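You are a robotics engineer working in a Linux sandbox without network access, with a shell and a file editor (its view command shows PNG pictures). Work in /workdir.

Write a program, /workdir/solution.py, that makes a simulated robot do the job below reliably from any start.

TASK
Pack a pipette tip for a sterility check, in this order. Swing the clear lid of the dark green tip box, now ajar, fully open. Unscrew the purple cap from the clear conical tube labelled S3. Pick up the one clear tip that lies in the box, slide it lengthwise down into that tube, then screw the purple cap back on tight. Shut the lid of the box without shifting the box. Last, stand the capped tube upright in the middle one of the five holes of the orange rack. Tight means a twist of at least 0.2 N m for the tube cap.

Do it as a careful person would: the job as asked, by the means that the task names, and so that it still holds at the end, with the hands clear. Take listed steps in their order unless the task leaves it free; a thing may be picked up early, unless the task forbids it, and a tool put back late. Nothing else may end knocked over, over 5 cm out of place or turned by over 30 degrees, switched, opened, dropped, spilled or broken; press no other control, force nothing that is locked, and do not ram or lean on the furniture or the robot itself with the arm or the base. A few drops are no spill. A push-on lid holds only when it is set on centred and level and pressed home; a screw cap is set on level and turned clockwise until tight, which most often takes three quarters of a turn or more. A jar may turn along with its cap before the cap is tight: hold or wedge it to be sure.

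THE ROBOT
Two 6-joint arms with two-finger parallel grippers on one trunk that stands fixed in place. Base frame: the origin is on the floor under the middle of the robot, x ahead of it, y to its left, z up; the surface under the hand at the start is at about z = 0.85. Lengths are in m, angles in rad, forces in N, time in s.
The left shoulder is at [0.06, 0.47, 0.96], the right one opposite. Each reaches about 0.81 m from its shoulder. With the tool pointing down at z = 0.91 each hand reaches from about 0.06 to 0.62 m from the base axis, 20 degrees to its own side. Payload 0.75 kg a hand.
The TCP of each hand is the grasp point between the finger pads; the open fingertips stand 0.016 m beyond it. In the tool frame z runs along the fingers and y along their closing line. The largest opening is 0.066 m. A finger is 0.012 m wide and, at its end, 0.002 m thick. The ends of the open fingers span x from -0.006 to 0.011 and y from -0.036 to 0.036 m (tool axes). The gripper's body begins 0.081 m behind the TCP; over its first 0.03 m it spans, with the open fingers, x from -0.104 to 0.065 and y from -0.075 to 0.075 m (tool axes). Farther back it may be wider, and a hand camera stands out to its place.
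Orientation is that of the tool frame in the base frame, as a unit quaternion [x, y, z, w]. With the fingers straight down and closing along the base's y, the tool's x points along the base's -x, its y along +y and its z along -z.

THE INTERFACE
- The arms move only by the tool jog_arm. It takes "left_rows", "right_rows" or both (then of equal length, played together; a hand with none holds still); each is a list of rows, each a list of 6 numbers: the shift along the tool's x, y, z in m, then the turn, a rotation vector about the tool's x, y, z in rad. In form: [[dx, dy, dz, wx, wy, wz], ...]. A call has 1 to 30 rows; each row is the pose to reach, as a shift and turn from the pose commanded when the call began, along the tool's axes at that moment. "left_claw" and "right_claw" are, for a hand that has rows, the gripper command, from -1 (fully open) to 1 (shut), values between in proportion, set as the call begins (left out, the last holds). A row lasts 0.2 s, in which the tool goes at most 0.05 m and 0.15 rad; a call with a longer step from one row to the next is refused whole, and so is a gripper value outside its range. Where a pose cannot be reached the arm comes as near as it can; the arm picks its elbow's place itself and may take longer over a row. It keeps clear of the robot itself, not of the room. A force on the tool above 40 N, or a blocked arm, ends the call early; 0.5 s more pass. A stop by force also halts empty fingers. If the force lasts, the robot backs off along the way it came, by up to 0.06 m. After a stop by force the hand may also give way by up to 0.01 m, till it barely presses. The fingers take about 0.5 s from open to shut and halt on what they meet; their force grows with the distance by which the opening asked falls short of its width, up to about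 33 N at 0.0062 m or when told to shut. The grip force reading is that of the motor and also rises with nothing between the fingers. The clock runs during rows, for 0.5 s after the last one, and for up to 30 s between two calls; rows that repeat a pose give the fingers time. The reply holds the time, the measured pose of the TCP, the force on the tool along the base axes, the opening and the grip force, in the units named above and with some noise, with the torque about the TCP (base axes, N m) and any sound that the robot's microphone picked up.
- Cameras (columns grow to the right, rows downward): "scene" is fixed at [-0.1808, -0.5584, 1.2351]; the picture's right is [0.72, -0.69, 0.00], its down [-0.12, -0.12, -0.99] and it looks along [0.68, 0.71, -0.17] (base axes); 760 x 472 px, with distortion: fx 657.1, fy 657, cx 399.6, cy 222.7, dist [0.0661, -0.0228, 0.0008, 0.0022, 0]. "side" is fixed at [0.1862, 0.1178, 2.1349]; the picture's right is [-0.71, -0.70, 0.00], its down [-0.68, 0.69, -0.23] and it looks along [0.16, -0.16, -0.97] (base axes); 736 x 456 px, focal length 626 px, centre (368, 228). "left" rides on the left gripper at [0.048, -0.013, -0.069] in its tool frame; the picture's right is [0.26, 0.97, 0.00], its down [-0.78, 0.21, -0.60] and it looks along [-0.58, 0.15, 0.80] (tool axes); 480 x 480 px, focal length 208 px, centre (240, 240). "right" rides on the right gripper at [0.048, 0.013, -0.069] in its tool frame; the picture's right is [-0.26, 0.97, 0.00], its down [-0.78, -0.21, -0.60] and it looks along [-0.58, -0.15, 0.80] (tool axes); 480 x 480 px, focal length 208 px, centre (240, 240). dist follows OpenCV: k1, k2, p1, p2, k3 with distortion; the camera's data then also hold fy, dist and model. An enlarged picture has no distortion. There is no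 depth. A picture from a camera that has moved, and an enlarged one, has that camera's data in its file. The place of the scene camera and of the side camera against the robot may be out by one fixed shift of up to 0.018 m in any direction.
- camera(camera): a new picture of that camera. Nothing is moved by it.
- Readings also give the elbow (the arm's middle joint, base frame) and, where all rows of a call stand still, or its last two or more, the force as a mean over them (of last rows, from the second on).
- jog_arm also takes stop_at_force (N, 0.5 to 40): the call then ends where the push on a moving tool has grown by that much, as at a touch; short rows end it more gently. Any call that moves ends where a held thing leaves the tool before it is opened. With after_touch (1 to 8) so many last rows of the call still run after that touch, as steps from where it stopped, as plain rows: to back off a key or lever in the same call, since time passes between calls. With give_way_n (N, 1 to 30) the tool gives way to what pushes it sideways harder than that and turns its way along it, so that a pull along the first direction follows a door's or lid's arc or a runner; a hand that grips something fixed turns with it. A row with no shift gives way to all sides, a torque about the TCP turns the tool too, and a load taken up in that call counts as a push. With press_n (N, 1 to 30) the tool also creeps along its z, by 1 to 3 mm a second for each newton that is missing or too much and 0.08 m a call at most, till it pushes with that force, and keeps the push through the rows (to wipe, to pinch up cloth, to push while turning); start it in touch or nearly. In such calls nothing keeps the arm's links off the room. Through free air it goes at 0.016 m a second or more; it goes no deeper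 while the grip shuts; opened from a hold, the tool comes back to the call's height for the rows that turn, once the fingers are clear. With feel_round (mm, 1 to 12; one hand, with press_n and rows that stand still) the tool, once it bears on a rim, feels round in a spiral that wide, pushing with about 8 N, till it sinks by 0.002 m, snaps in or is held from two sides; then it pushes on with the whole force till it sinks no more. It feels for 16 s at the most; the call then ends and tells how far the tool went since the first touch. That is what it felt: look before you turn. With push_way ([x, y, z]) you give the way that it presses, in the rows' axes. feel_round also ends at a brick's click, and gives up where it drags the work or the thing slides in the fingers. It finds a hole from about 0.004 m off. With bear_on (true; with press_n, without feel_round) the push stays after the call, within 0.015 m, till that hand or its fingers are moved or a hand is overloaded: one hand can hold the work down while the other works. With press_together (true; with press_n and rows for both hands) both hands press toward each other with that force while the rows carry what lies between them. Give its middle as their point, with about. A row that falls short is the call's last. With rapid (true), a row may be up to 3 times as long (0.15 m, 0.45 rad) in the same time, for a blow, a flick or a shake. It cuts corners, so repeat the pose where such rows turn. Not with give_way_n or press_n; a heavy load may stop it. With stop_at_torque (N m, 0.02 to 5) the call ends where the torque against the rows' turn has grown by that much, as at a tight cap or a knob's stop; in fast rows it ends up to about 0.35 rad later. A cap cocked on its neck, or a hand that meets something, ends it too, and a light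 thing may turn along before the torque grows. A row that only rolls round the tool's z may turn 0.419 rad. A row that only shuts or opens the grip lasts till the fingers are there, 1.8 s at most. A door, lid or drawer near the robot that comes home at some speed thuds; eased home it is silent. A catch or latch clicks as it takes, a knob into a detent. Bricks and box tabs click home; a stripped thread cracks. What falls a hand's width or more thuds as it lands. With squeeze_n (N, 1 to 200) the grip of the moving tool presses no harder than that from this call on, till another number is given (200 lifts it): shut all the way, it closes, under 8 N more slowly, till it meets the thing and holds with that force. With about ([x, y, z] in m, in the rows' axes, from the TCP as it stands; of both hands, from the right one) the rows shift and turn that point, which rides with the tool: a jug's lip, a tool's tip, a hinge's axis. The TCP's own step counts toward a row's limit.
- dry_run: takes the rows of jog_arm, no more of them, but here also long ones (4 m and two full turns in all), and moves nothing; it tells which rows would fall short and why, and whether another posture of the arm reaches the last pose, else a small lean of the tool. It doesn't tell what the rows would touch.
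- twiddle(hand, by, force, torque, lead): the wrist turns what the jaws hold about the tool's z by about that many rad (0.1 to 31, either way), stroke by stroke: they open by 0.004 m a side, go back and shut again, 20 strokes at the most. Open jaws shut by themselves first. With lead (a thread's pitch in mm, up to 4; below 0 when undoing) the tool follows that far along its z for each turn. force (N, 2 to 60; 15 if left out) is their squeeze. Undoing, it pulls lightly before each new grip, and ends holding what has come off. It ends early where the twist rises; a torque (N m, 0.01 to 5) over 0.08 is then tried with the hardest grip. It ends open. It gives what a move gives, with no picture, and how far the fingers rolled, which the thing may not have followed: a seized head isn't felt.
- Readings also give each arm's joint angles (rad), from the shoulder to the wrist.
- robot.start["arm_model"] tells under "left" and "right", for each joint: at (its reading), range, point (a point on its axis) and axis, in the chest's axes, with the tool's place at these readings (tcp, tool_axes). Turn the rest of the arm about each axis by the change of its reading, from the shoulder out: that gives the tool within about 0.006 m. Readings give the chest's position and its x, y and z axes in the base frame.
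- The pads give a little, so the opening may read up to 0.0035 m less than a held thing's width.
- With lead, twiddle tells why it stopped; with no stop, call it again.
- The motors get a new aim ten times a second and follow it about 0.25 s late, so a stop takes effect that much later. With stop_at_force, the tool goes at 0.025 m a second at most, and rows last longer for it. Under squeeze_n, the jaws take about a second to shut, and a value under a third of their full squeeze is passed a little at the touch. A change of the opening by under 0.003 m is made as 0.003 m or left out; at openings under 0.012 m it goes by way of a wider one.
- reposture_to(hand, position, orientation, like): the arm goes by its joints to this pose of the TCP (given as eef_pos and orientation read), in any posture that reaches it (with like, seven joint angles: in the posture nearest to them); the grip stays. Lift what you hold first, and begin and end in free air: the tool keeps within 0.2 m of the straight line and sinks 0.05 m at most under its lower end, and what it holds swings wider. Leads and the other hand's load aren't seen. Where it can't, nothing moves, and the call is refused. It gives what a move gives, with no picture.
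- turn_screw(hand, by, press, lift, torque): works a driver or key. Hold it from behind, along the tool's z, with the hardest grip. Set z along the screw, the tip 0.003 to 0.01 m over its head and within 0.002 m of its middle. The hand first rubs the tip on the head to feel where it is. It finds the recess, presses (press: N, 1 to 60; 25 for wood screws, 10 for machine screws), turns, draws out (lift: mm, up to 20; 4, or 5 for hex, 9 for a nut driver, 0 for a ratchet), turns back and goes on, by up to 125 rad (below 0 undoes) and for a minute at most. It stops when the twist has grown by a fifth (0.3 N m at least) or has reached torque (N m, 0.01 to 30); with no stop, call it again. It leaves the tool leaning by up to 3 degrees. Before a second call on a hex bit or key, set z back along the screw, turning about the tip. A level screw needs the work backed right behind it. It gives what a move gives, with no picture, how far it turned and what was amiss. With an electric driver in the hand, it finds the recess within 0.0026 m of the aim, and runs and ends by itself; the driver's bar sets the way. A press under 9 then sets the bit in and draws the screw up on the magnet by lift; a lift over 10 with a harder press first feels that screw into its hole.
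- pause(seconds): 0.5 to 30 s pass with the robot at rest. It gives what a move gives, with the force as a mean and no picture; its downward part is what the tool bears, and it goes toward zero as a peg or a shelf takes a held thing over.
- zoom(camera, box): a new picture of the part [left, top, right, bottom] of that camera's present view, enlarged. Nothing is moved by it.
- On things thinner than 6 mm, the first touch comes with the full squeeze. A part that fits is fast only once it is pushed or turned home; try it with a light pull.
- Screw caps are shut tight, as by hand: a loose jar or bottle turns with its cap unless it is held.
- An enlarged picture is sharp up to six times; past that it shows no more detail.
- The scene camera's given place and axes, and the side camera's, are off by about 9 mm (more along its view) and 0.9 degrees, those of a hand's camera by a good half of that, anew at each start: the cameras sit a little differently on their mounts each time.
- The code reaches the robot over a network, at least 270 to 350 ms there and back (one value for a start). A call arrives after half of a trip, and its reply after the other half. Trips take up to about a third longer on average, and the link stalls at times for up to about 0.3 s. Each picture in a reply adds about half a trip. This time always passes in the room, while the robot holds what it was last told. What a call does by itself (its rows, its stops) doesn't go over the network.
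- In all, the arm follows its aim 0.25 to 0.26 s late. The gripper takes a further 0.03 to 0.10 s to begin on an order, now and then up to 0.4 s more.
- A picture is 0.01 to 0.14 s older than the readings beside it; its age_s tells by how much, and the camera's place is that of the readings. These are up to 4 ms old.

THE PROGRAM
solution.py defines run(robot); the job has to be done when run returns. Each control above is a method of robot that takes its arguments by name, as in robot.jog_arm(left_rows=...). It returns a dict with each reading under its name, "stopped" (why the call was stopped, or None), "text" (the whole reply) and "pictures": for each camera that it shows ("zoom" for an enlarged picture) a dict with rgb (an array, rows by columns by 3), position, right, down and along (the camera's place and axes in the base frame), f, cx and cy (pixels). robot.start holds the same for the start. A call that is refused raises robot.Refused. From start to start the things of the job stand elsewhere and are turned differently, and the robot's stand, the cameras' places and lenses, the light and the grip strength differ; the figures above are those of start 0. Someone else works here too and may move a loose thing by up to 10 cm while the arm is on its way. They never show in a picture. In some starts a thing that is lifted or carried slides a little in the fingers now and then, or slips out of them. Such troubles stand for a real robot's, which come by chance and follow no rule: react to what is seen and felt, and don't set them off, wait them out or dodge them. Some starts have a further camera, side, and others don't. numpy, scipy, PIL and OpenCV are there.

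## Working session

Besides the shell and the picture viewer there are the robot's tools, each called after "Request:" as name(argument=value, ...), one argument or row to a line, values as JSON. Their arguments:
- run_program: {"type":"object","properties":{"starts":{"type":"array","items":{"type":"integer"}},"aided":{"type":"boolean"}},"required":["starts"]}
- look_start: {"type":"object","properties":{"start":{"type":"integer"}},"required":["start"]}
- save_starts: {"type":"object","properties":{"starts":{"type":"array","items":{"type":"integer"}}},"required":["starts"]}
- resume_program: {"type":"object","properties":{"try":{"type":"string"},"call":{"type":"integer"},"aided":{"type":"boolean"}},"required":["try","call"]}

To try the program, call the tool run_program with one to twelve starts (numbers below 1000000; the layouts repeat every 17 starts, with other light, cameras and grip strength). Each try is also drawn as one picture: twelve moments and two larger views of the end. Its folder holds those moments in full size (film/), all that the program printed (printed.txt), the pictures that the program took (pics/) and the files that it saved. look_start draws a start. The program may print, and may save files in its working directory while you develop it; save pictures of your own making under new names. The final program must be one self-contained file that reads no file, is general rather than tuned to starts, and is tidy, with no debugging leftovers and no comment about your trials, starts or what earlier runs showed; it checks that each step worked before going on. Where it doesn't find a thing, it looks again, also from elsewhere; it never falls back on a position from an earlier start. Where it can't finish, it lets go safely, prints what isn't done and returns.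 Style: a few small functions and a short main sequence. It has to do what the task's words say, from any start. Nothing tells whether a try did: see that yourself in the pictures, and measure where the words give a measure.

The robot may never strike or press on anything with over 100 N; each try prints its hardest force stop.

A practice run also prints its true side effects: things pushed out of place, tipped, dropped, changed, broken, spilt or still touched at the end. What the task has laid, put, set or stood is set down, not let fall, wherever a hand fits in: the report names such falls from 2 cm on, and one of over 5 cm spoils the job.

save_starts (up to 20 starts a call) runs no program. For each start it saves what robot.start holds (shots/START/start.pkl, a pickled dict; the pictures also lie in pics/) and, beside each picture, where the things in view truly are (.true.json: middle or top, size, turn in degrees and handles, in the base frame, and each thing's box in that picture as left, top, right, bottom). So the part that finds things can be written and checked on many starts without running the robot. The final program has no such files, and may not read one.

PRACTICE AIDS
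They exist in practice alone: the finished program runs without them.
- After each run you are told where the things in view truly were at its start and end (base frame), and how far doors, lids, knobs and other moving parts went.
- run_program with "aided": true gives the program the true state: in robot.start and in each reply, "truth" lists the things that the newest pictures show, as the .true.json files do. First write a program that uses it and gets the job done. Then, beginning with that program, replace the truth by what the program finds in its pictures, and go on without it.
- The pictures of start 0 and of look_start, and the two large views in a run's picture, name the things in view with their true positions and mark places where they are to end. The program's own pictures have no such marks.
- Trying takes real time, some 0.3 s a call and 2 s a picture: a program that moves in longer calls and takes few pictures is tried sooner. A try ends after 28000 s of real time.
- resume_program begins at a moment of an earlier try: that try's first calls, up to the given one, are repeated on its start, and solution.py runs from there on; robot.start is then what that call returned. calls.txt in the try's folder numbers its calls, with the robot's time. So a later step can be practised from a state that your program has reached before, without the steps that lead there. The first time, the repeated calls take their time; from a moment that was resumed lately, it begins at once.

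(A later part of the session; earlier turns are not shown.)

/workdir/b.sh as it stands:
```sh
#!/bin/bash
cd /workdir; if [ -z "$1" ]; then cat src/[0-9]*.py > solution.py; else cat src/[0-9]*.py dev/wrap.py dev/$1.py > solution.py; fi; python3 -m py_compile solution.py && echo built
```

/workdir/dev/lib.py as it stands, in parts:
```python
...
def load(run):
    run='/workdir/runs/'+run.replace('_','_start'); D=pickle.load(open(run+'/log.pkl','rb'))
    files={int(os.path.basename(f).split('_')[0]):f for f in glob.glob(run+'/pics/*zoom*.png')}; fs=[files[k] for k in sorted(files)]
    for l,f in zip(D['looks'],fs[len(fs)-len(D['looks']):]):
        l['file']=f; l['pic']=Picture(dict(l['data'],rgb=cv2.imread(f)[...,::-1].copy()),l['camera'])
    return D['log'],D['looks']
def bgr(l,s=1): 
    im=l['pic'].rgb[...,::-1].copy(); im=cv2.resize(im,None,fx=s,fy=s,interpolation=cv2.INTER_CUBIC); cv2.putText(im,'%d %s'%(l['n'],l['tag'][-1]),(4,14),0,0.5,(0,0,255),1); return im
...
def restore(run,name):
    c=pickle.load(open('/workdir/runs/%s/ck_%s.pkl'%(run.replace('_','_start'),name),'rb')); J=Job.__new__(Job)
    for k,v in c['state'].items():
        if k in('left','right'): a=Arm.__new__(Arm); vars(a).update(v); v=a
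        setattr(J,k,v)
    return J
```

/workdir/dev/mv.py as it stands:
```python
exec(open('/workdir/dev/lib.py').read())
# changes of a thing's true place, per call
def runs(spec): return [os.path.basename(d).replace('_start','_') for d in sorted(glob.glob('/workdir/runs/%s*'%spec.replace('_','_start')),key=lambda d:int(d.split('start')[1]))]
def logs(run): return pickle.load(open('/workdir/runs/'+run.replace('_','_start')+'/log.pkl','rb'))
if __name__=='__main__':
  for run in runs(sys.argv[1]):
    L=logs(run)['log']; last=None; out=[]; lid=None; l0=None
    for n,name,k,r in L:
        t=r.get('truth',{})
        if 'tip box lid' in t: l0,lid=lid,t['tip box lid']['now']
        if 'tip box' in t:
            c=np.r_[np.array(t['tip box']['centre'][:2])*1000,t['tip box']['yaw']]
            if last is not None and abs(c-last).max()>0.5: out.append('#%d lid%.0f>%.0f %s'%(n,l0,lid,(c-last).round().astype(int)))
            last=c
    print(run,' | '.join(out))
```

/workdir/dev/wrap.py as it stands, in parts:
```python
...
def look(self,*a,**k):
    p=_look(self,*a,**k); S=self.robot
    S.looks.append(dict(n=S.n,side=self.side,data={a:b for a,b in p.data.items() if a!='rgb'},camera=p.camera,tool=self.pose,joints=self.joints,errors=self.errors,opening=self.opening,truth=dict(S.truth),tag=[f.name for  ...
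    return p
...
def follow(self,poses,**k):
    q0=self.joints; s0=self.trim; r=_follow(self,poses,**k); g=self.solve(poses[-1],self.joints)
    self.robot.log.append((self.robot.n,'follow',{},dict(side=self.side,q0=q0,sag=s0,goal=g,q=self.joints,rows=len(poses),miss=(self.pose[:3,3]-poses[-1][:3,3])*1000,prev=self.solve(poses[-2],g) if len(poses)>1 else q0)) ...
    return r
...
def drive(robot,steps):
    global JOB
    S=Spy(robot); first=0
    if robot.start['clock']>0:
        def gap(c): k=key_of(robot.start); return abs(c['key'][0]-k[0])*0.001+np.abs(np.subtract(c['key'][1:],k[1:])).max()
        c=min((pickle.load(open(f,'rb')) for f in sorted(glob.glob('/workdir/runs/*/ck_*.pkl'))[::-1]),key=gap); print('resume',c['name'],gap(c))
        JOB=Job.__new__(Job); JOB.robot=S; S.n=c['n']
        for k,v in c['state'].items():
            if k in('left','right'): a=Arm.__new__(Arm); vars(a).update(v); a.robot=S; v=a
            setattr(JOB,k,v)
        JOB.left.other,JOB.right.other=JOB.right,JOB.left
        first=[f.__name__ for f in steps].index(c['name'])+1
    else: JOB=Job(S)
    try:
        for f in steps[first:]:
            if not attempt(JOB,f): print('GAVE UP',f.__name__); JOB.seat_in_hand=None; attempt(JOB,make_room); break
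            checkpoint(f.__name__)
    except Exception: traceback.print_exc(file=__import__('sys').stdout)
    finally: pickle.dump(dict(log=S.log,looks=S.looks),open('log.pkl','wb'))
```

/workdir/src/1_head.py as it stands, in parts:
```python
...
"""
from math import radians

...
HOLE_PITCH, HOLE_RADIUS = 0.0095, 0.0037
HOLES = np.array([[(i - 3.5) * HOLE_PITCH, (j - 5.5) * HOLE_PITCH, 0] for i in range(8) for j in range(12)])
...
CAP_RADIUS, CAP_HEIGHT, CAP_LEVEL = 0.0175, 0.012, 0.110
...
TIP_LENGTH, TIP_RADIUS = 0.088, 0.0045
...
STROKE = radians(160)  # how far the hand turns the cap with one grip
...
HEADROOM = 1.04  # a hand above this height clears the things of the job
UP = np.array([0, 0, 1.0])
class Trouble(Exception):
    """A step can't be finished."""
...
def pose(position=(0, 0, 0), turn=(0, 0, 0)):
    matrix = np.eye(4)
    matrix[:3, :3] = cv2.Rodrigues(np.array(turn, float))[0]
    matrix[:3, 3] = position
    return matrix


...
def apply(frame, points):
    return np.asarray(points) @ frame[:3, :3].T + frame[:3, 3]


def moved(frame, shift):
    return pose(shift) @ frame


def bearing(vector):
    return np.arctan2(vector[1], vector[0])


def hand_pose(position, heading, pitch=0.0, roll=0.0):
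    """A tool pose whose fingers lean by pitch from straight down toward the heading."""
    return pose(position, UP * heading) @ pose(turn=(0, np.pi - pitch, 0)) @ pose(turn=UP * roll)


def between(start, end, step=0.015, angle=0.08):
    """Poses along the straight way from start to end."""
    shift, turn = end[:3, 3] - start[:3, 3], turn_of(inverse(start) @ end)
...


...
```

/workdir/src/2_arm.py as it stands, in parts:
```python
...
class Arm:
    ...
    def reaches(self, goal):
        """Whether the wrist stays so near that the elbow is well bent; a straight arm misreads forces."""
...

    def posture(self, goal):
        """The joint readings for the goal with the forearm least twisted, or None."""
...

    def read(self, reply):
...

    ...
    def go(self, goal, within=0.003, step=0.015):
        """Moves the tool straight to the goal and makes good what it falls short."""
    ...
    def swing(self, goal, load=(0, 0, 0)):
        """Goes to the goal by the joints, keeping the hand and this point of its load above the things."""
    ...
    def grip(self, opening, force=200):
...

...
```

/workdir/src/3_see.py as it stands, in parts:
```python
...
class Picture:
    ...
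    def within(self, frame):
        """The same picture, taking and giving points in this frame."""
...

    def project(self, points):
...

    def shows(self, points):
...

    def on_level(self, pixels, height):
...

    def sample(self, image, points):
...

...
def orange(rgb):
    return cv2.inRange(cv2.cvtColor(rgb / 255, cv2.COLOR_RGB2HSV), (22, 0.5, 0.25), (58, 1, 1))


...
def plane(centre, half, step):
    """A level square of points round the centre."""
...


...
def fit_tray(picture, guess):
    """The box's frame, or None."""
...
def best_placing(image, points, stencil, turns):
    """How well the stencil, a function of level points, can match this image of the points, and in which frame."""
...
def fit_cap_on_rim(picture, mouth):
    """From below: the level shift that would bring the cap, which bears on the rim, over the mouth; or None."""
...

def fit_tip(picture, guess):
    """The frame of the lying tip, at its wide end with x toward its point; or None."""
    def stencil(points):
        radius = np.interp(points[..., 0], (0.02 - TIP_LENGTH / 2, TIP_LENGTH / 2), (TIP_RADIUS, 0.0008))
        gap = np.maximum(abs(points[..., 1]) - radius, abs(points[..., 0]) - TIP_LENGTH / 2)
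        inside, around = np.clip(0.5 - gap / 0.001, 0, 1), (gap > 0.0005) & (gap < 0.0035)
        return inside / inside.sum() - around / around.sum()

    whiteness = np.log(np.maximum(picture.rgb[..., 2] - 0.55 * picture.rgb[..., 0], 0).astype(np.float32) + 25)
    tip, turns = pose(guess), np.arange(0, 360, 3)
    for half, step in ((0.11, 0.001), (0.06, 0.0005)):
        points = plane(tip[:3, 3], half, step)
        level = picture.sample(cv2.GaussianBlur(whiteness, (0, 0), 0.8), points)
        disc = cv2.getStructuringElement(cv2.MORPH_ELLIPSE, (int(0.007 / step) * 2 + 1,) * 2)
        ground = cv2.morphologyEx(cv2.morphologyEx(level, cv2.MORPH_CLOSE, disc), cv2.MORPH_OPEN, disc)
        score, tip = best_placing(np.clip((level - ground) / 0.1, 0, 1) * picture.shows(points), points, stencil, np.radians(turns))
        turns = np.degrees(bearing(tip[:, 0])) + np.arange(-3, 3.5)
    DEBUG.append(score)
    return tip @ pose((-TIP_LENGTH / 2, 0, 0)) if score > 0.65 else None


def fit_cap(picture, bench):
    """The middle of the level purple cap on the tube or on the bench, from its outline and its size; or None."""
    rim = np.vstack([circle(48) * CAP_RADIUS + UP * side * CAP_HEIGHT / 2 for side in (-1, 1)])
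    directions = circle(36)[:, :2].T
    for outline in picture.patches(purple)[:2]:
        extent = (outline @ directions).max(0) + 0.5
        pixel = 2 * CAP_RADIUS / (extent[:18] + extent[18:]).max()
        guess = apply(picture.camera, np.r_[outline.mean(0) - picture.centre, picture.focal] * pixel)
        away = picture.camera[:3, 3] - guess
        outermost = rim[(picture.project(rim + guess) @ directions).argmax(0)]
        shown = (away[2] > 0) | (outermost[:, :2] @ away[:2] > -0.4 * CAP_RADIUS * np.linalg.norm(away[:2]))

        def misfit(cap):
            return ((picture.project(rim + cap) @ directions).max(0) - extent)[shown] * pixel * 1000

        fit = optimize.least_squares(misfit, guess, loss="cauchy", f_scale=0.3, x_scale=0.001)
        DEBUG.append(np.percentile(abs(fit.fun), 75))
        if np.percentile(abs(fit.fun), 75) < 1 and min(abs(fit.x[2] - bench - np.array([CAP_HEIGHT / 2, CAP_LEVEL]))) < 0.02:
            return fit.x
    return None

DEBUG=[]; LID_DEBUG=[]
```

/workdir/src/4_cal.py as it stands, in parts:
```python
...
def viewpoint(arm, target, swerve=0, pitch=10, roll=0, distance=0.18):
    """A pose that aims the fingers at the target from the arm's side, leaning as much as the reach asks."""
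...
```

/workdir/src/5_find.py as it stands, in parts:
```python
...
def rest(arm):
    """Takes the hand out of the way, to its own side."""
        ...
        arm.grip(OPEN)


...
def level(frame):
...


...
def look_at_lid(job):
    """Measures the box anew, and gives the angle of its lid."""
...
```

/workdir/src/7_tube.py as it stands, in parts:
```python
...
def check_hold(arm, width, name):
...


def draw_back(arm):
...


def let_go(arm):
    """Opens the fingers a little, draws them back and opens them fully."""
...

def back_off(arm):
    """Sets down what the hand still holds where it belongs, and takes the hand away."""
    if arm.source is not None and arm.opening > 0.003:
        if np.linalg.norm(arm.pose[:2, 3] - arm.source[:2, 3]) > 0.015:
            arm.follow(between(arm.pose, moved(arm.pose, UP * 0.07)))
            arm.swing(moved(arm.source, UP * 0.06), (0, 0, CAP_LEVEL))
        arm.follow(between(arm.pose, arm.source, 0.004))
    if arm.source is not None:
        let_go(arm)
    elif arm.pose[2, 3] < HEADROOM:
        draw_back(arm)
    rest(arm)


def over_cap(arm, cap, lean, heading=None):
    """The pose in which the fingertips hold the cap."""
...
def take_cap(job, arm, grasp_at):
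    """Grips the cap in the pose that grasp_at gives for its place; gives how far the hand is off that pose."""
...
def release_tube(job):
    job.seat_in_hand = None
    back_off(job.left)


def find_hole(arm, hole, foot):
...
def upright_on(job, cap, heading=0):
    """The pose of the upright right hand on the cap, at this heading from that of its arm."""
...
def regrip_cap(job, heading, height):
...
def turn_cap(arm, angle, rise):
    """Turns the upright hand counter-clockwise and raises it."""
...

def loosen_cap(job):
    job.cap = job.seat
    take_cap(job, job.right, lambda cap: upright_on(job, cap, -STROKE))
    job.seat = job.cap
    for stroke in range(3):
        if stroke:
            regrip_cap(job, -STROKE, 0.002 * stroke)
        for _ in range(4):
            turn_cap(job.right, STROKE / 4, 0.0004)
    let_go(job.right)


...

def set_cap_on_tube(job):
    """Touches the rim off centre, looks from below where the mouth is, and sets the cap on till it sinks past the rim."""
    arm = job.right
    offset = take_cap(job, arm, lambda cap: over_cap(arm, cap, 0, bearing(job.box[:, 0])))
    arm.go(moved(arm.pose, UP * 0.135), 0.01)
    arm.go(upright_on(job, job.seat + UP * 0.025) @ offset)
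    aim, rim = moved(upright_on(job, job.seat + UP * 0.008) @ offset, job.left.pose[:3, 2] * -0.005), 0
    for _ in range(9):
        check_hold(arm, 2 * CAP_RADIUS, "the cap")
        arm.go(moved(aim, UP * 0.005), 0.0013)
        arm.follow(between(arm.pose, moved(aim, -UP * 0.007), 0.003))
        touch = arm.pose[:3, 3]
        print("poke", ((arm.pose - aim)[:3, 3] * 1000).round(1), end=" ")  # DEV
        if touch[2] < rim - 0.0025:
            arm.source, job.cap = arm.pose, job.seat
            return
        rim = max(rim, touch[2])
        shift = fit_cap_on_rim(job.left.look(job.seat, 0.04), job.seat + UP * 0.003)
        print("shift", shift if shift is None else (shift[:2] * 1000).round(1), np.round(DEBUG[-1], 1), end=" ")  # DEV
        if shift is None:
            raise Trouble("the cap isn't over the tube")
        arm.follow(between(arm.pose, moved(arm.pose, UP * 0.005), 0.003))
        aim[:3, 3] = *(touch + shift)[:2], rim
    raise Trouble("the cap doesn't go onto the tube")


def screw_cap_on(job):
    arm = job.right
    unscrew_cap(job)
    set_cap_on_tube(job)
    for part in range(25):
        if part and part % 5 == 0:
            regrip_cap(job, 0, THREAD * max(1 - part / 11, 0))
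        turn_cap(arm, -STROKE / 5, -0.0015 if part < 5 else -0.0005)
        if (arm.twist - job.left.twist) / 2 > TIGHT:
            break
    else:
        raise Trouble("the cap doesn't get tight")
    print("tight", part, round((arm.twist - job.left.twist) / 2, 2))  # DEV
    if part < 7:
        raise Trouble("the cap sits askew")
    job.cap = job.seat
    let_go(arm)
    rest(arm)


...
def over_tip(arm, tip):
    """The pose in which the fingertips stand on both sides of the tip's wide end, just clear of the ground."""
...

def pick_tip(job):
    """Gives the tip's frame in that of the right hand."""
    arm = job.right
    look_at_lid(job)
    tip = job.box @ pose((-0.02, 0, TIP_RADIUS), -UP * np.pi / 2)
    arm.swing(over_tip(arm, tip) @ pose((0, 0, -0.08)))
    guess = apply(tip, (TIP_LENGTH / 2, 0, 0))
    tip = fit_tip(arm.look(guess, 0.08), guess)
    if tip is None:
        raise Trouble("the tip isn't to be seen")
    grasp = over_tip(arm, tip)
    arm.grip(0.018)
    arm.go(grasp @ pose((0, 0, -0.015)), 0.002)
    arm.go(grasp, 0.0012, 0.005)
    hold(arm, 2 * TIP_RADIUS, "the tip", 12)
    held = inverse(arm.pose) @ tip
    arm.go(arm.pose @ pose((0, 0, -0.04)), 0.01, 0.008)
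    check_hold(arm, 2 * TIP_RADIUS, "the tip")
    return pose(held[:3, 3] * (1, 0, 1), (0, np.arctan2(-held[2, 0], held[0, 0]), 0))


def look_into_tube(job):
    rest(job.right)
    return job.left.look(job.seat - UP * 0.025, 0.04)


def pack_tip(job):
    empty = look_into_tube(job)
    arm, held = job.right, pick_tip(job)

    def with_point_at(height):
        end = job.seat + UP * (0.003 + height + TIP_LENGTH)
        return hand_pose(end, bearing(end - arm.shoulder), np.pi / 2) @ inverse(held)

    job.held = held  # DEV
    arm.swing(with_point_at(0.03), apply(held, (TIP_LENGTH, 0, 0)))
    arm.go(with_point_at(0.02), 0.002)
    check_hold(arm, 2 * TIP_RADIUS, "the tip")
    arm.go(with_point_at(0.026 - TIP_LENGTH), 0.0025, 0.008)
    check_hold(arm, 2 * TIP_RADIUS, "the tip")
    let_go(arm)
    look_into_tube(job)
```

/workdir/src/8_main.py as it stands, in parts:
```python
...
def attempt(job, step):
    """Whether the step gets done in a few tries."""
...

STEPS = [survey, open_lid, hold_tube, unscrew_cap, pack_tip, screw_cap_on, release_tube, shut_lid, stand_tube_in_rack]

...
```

View /workdir/v/a.png

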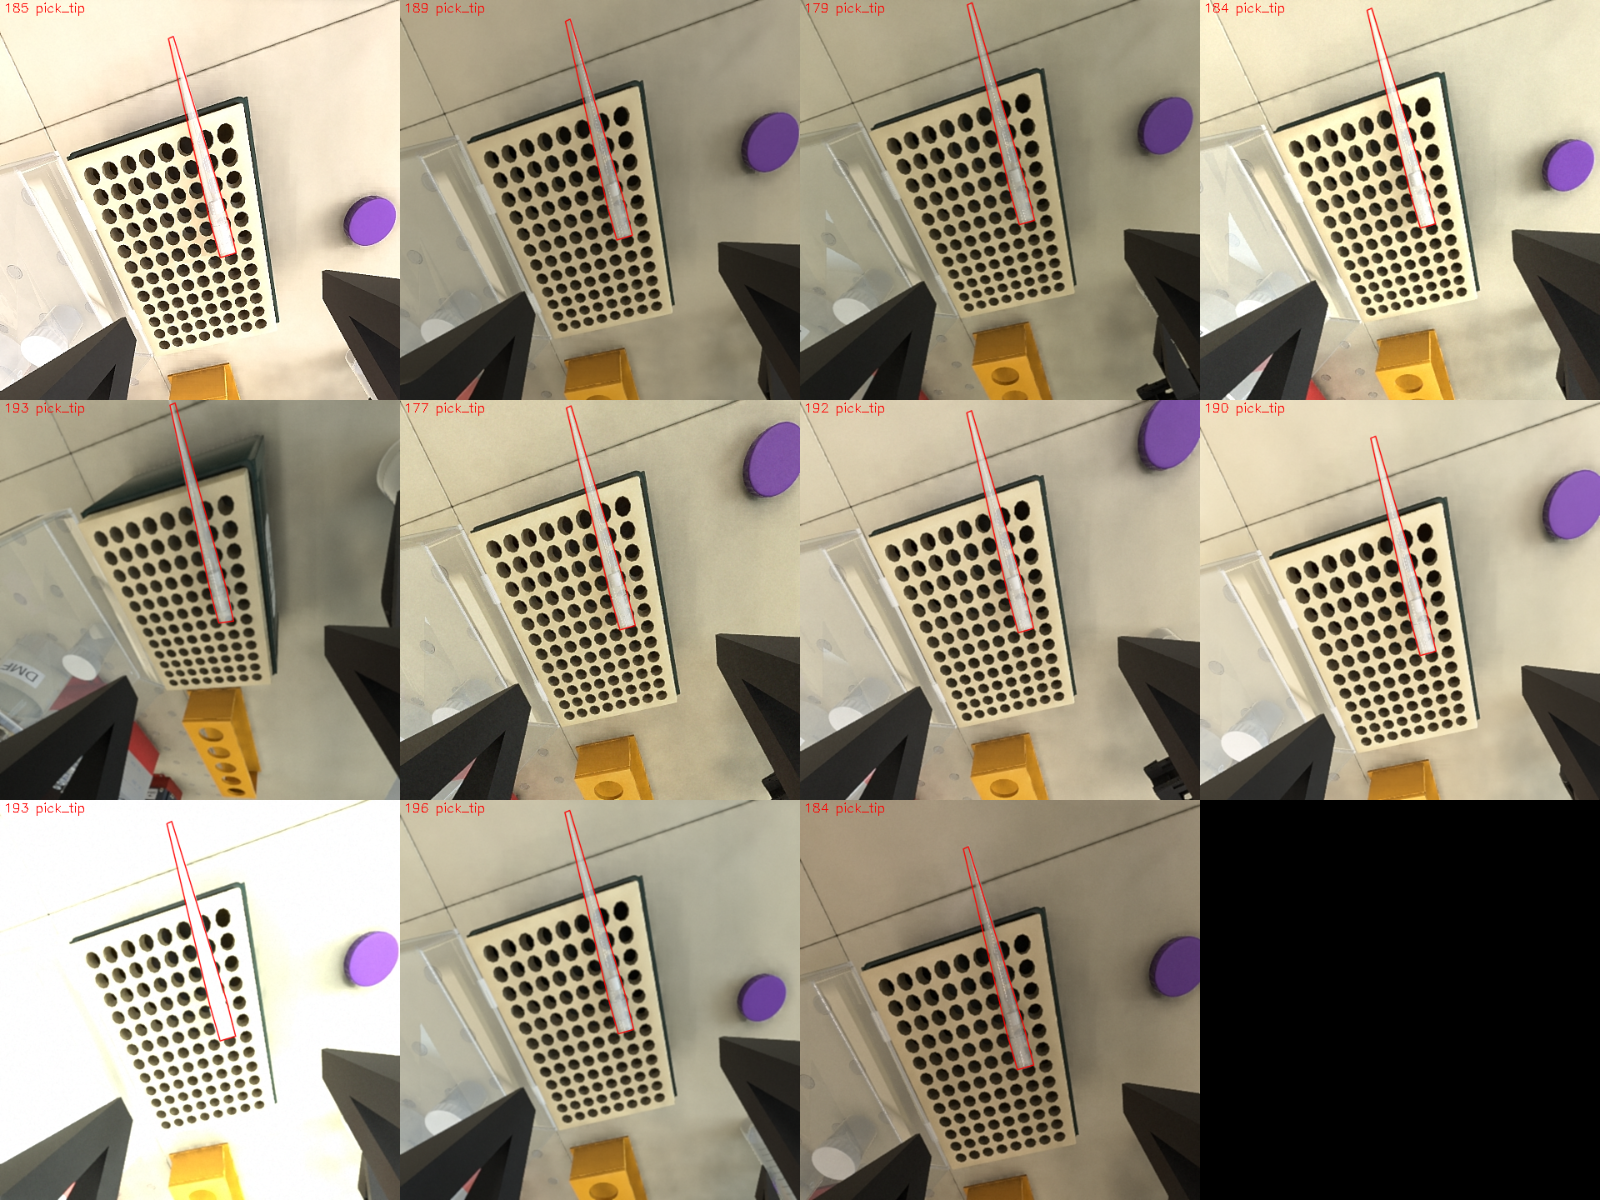

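```bash
cd /workdir; python3 - <<'E'
import re
s=open('src/3_see.py').read()
a=s.index('def fit_tip('); b=s.index('def fit_cap(')
s=s[:a]+'''def fit_tip(picture):
    """In the box's frame: the tip that hides holes of the tray, at its wide end with x toward its point; or None."""
    def stencil(points):
        radius = np.interp(points[..., 0], (0.02 - TIP_LENGTH / 2, TIP_LENGTH / 2), (TIP_RADIUS, 0.0008))
        return np.clip(0.5 - np.maximum(abs(points[..., 1]) - radius, abs(points[..., 0]) - TIP_LENGTH / 2) / 0.001, 0, 1)

    tip, turns = pose(UP * TIP_RADIUS), np.arange(0, 360, 3)
    for half, step in ((0.11, 0.001), (0.06, 0.0005)):
        points = plane(tip[:3, 3], half, step)
        gap = cKDTree(HOLES).query(picture.on_level(picture.project(points), 0))[0] - HOLE_RADIUS
        hole, tray = (gap < -0.0007) & picture.shows(points), (abs(gap - 0.0015) < 0.0007) & picture.shows(points)
        blue = picture.sample(picture.smooth[..., 2], points)
        brightness = (blue - np.median(blue[hole])) / (np.median(blue[tray]) - np.median(blue[hole]))
        score, tip = best_placing(np.clip(3 * brightness - 1.8, -1, 1) * hole, points, stencil, np.radians(turns))
        turns = np.degrees(bearing(tip[:, 0])) + np.arange(-3, 3.5)
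    DEBUG.append(score)
    return tip @ pose((-TIP_LENGTH / 2, 0, 0)) if score > 0.1 else None


'''+s[b:]
s=s.replace("(22, 0.5, 0.25), (58, 1, 1)","(22, 0.45, 0.25), (62, 1, 1)")
open('src/3_see.py','w').write(s)
E
cat > dev/t24.py <<'E'
exec(open('/workdir/dev/mv.py').read().split("if __name__")[0])
for run in runs('016')+runs('017'):
    L,looks=load(run); out=run
    for l in [l for l in looks if l['tag'][-1]=='pick_tip'][:1]+[l for l in looks if l['tag'][-2]=='pick_tip'][:1]+[l for l in looks if l['tag'][-2]=='shut_lid'][:1]:
        b=fit_tray(l['pic'],l['job']['box'][:3,3]); 
        if b is None: out+=' no tray'; continue
        t2=fit_tip(l['pic'].within(b)); out+=' | %.2f'%DEBUG[-1]
        if t2 is not None: out+=' %s %.0f'%((t2[:2,3]*1000).round(1),np.degrees(bearing(t2[:,0])))
    print(out)
E
python3 dev/t24.py
cat > dev/t25.py <<'E'
exec(open('/workdir/dev/mv.py').read().split("if __name__")[0])
ims=[]
for run in runs(sys.argv[1]):
    L,looks=load(run); ls=[l for l in looks if l['tag'][-1]=='look_into_tube']
    if len(ls)==2: ims+=[cv2.resize(bgr(l),(266,266),interpolation=cv2.INTER_AREA) for l in ls]
while len(ims)%6: ims.append(ims[0]*0)
cv2.imwrite('v/a.png',np.vstack([np.hstack(ims[i:i+6]) for i in range(0,len(ims),6)]))
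E
python3 dev/t25.py 017
```

```text
016_102 | 0.21 [-22.3   1. ] -89 | 0.00
016_104 | 0.20 [-22.3   1. ] -89 | 0.00
016_106 | 0.22 [-22.3   1. ] -89 | 0.00
016_107 | 0.21 [-22.5   1. ] -88 | 0.00
016_110 | 0.21 [-22.3   1. ] -89 | 0.00
016_112 | 0.22 [-22.3   1. ] -89 | 0.00
016_114 | 0.21 [-22.3   1. ] -89 | 0.00
016_115 | 0.21 [-22.5   1. ] -88 | 0.00
016_116 | 0.18 [-22.   2.] -90 | 0.00
016_118
016_122 | 0.22 [-22.3   1. ] -89
016_128 | 0.21 [-22.5   1. ] -88 | 0.00
017_106 | 0.22 [-22.5   1. ] -88 | 0.23 [-22.3   2.5] -89 | 0.00
017_112 | 0.22 [-22.3   1. ] -89 | 0.23 [-22.5   2. ] -88 | 0.00
017_118 | 0.22 [-22.3   1. ] -89 | 0.22 [-22.5   2. ] -88 | 0.00
017_122 | 0.22 [-22.3   1. ] -89 | 0.24 [-22.3   2. ] -89 | 0.00
017_201 | 0.17 [-22.   2.] -90 | 0.24 [-22.3   6.5] -89
017_222 | 0.21 [-22.3   1. ] -89 | 0.23 [-22.3   2. ] -89 | 0.00
017_243 | 0.22 [-22.3   1. ] -89 | 0.24 [-22.3   2. ] -89 | 0.00
017_264 | 0.22 [-22.3   1. ] -89 | 0.23 [-22.3   2.5] -89 | 0.00
017_285 | 0.23 [-23.   1.] -88 | 0.25 [-22.3   2.5] -89
017_306
017_327 | 0.21 [-22.3   1. ] -89 | 0.21 [-22.5   2. ] -88 | 0.00
017_348 | 0.21 [-22.3   1.5] -89 | 0.21 [-21.8   2.5] -89 | 0.00
```

View /workdir/v/a.png

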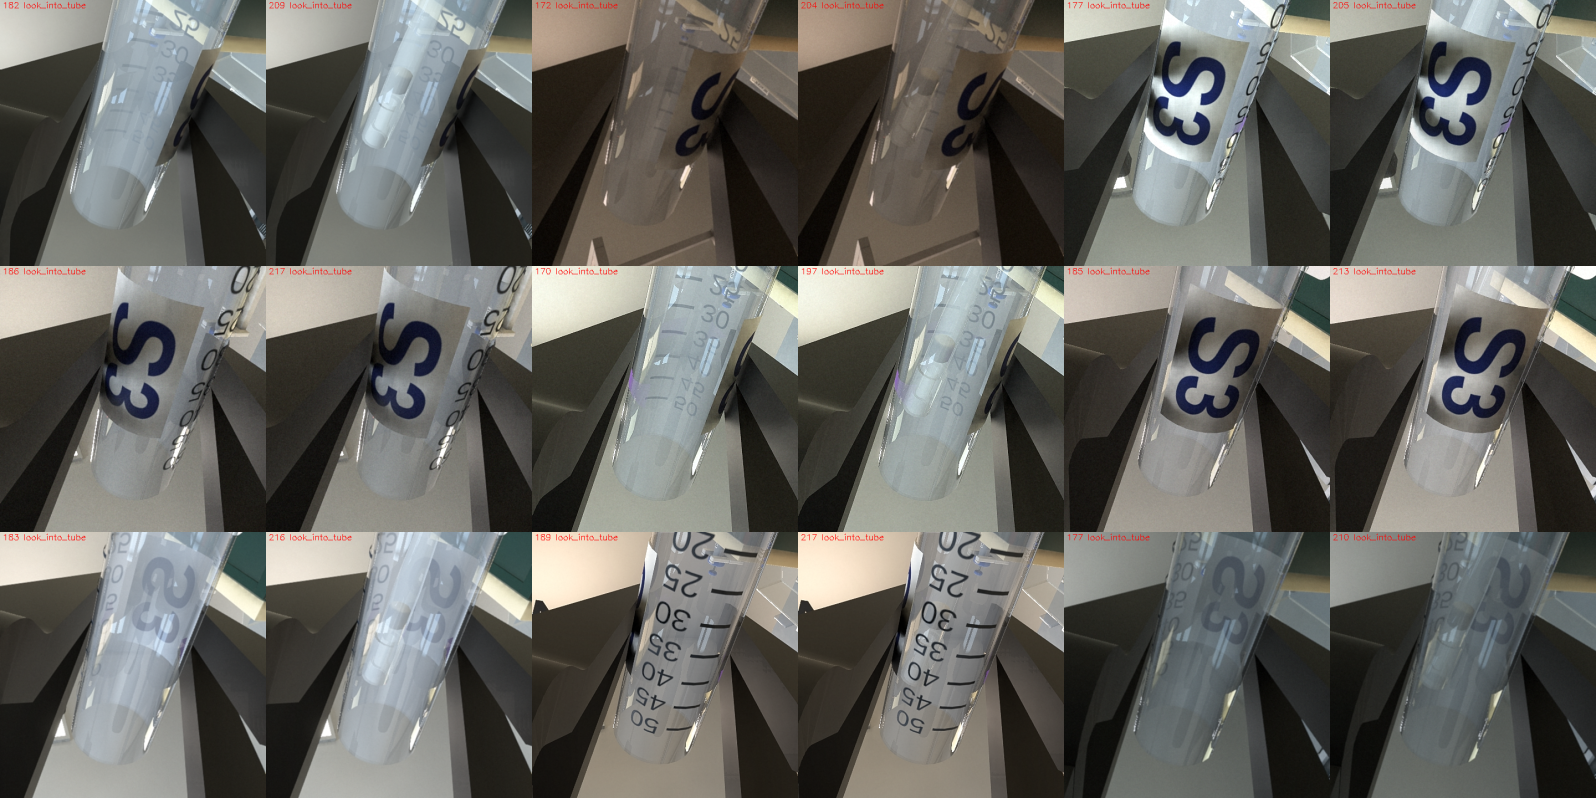

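```bash
cd /workdir; python3 dev/tr.py 017_306 175 260 | cut -c1-150 | tail -22; python3 - <<'E'
exec(open('/workdir/dev/lib.py').read())
L,looks=load('017_306')
print(L[-1][3]['right_joint angles'], [l['job']['cap'] for l in looks[-3:]])
J=restore('017_306','hold_tube'); print(J.right.limits.T, J.right.errors)
E
```

```text
175 repost r t=304 rows=0 p=[ 0.2605 -0.3994  1.1624] op=0.0659 F=[10  4  9] Tz=-0.06 q6=0.03
176 jog_ar r t=305 rows=1 p=[ 0.2598 -0.4004  1.1621] op=0.0659 F=[2 0 2] Tz=0.01 q6=0.03
177 repost r t=308 rows=0 p=[ 0.2897 -0.0219  1.0615] op=0.0659 F=[-11 -24 -11] Tz=0.05 q6=2.78
178 repost r t=309 rows=0 p=[ 0.2918 -0.0173  1.0328] op=0.0659 F=[2 4 6] Tz=0.01 q6=2.78
179 jog_ar r t=310 rows=1 p=[ 0.2918 -0.0178  1.031 ] op=0.0659 F=[ -7 -13  -9] Tz=0.02 q6=2.78
180 zoom
181 zoom
182 zoomTraceback (most recent call last):
  File "<stdin>", line 3, in <module>
KeyError: 'right_joint angles'
```

```bash
cd /workdir; python3 - <<'E'
exec(open('/workdir/dev/lib.py').read())
L,looks=load('017_306')
print([l['job']['cap'] for l in looks[-3:]])
J=restore('017_306','hold_tube'); a=J.right; print(a.limits.T, a.errors[:6], looks[-1]['joints'])
E
```

```text
[array([ 0.2916, -0.0179,  0.9611]), array([ 0.2916, -0.0179,  0.9611]), array([ 0.2916, -0.0179,  0.9611])]
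[[-3.0543 -1.8151  0.0349 -3.0543 -1.8326 -3.0543]
 [ 3.0543  1.2217  3.1067  3.0543  2.1991  3.0543]] [-0.      0.001   0.003   0.0022 -0.0028  0.0097] [ 1.0979  0.5766  0.8214 -0.002   1.7481  2.784 ]
```

```bash
cd /workdir; python3 - <<'E'
s=open('src/7_tube.py').read()
def rep(a,b):
    global s
    assert s.count(a)==1,a
    s=s.replace(a,b)
rep('''    if arm.source is not None:
        let_go(arm)
    elif arm.pose[2, 3] < HEADROOM:
        draw_back(arm)
    rest(arm)
''','''    with suppress(Trouble):
        if arm.source is not None:
            let_go(arm)
        elif arm.pose[2, 3] < HEADROOM:
            draw_back(arm)
    rest(arm)
''')
rep('''def loosen_cap(job):
    job.cap''','''def loosen_cap(job):
    """The last stroke bears down, so that the cap stays on the neck when it comes free."""
    job.cap''')
rep('''    for stroke in range(3):
        if stroke:
            regrip_cap(job, -STROKE, 0.002 * stroke)
        for _ in range(4):
            turn_cap(job.right, STROKE / 4, 0.0004)
''','''    for stroke, rise in enumerate((0.0004, 0.0004, -0.0004)):
        if stroke:
            regrip_cap(job, -STROKE, 0.002 * stroke)
        for _ in range(4):
            turn_cap(job.right, STROKE / 4, rise)
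''')
a=s.index('def set_cap_on_tube'); b=s.index('def screw_cap_on')
s=s[:a]+'''def set_cap_on_tube(job):
    """Touches the rim off centre, looks from below where the mouth is, and sets the cap on till it sinks past the rim."""
    arm, aside = job.right, job.left.pose[:3, 2] * -0.005
    offset = take_cap(job, arm, lambda cap: over_cap(arm, cap, 0, bearing(job.box[:, 0])))
    arm.go(moved(arm.pose, UP * 0.135), 0.01)
    arm.go(upright_on(job, job.seat + UP * 0.025) @ offset)
    aim, rim = moved(upright_on(job, job.seat + UP * 0.008) @ offset, aside), 0
    for _ in range(9):
        check_hold(arm, 2 * CAP_RADIUS, "the cap")
        arm.go(moved(aim, UP * 0.005), 0.0013)
        arm.follow(between(arm.pose, moved(aim, -UP * 0.007), 0.003))
        touch = arm.pose[:3, 3]
        print("poke", ((arm.pose - aim)[:3, 3] * 1000).round(1), end=" ")  # DEV
        if touch[2] < rim - 0.0025:
            arm.source, job.cap = arm.pose, job.seat
            return
        shift = fit_cap_on_rim(job.left.look(job.seat, 0.04), job.seat + UP * 0.003)
        print("shift", shift if shift is None else (shift[:2] * 1000).round(1), end=" ")  # DEV
        if shift is None:
            raise Trouble("the cap isn't over the tube")
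        arm.follow(between(arm.pose, moved(arm.pose, UP * 0.005), 0.003))
        if rim or np.linalg.norm(shift) > 0.003:
            rim = max(rim, touch[2])
            aim[:3, 3] = *(touch + shift)[:2], rim
        else:
            aim = moved(aim, aside)
    raise Trouble("the cap doesn't go onto the tube")


'''+s[b:]
a=s.index('def pick_tip'); b=s.index('    grasp = over_tip(arm, tip)\n    arm.grip(0.018)')
s=s[:a]+'''def find_tip(job):
    arm = job.right
    look_at_lid(job)
    for swerve, pitch in (60, 5), (20, 5), (-20, 15):
        target = apply(job.box, (-0.015, -0.025, 0))
        arm.swing(over_tip(arm, job.box @ pose((-0.02, 0, TIP_RADIUS), -UP * np.pi / 2)) @ pose((0, 0, -0.08)) if swerve == 60
                  else viewpoint(arm, target, swerve, pitch, 0, 0.12))
        picture = arm.look(target, 0.085)
        box = fit_tray(picture, job.box[:3, 3])
        tip = None if box is None else fit_tip(picture.within(box))
        if tip is not None:
            return level(box @ tip)
    raise Trouble("the tip isn't to be seen")


def pick_tip(job):
    """Gives the tip's frame in that of the right hand."""
    arm, tip = job.right, find_tip(job)
'''+s[b:]
rep('''    arm.go(with_point_at(0.02), 0.002)
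''','''    arm.go(with_point_at(0.02), 0.002)
    arm.look(); job.left.look(job.seat + UP * 0.04, 0.07)  # DEV
''')
rep('''    check_hold(arm, 2 * TIP_RADIUS, "the tip")
    let_go(arm)
    look_into_tube(job)
''','''    check_hold(arm, 2 * TIP_RADIUS, "the tip")
    arm.look(); job.left.look(job.seat + UP * 0.04, 0.07)  # DEV
    let_go(arm)
    arm.swing(upright_on(job, job.seat + UP * 0.04) @ pose((-0.048, -0.013, 0)))  # DEV
    arm.look(job.seat, 0.03)  # DEV
    rest(arm)
''')
rep('''    return job.left.look(job.seat - UP * 0.025, 0.04)''','''    return job.left.look(job.seat + UP * 0.04, 0.07)''')
open('src/7_tube.py','w').write(s)
s=open('src/1_head.py').read()
rep('from math import radians','from contextlib import suppress\nfrom math import radians')
open('src/1_head.py','w').write(s)
s=open('src/8_main.py').read()
rep('''STEPS = [''','''def give_up(job):
    for arm in (job.right, job.left):
        with suppress(Trouble, job.robot.Refused):
            back_off(arm)


STEPS = [''')
rep('''            job.seat_in_hand = None
            attempt(job, make_room)
            return
''','''            return give_up(job)
''')
open('src/8_main.py','w').write(s)
s=open('dev/wrap.py').read()
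rep("JOB.seat_in_hand=None; attempt(JOB,make_room); break","give_up(JOB); break")
open('dev/wrap.py','w').write(s)
E
python3 - <<'E'
exec(open('/workdir/dev/mv.py').read().split("if __name__")[0])
for run in runs('017'):
    J=restore(run,'hold_tube'); g=upright_on(J,J.seat+UP*0.04)@pose((-0.048,-0.013,0)); print(run,J.right.reaches(g),J.right.posture(g) is not None, np.linalg.norm(apply(g,(0,0,-.2))-J.right.shoulder).round(3))
E
./b.sh x5
```

```text
017_106 False True 0.605
017_112 False False 0.61
017_118 False False 0.609
017_122 False True 0.581
017_201 False False 0.612
017_222 False True 0.594
017_243 False True 0.583
017_264 False True 0.584
017_285 False False 0.612
017_306 False False 0.608
017_327 False True 0.6
017_348 False False 0.613
built
```

```bash
cd /workdir; python3 - <<'E'
s=open('src/7_tube.py').read()
s=s.replace("arm.swing(upright_on(job, job.seat + UP * 0.04) @ pose((-0.048, -0.013, 0)))  # DEV","arm.swing(hand_pose(job.seat + UP * 0.04, bearing(job.seat - arm.shoulder), radians(36), radians(165)))  # DEV")
s=s.replace("arm.look(job.seat, 0.03)  # DEV","arm.look(job.seat, 0.02)  # DEV")
open('src/7_tube.py','w').write(s)
exec(open('/workdir/dev/mv.py').read().split("if __name__")[0])
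for run in runs('017')[:3]:
    J=restore(run,'hold_tube'); g=hand_pose(J.seat + UP * 0.04, bearing(J.seat - J.right.shoulder), radians(36), radians(165)); print(run,J.right.reaches(g),J.right.posture(g), (g@J.right.mount)[:3,3]-J.seat)
E
./b.sh x5
```

```text
017_106 True [ 1.1241  0.135   1.7405 -0.0834  0.6136  2.878 ] [-0.0002 -0.001   0.1253]
017_112 True [ 1.0848  0.1473  1.7128 -0.0109  0.7012  2.8278] [-0.0004 -0.0003  0.1254]
017_118 True [1.0761 0.1373 1.7199 0.0067 0.7014 2.8549] [-0.001  -0.0007  0.1251]
built
```

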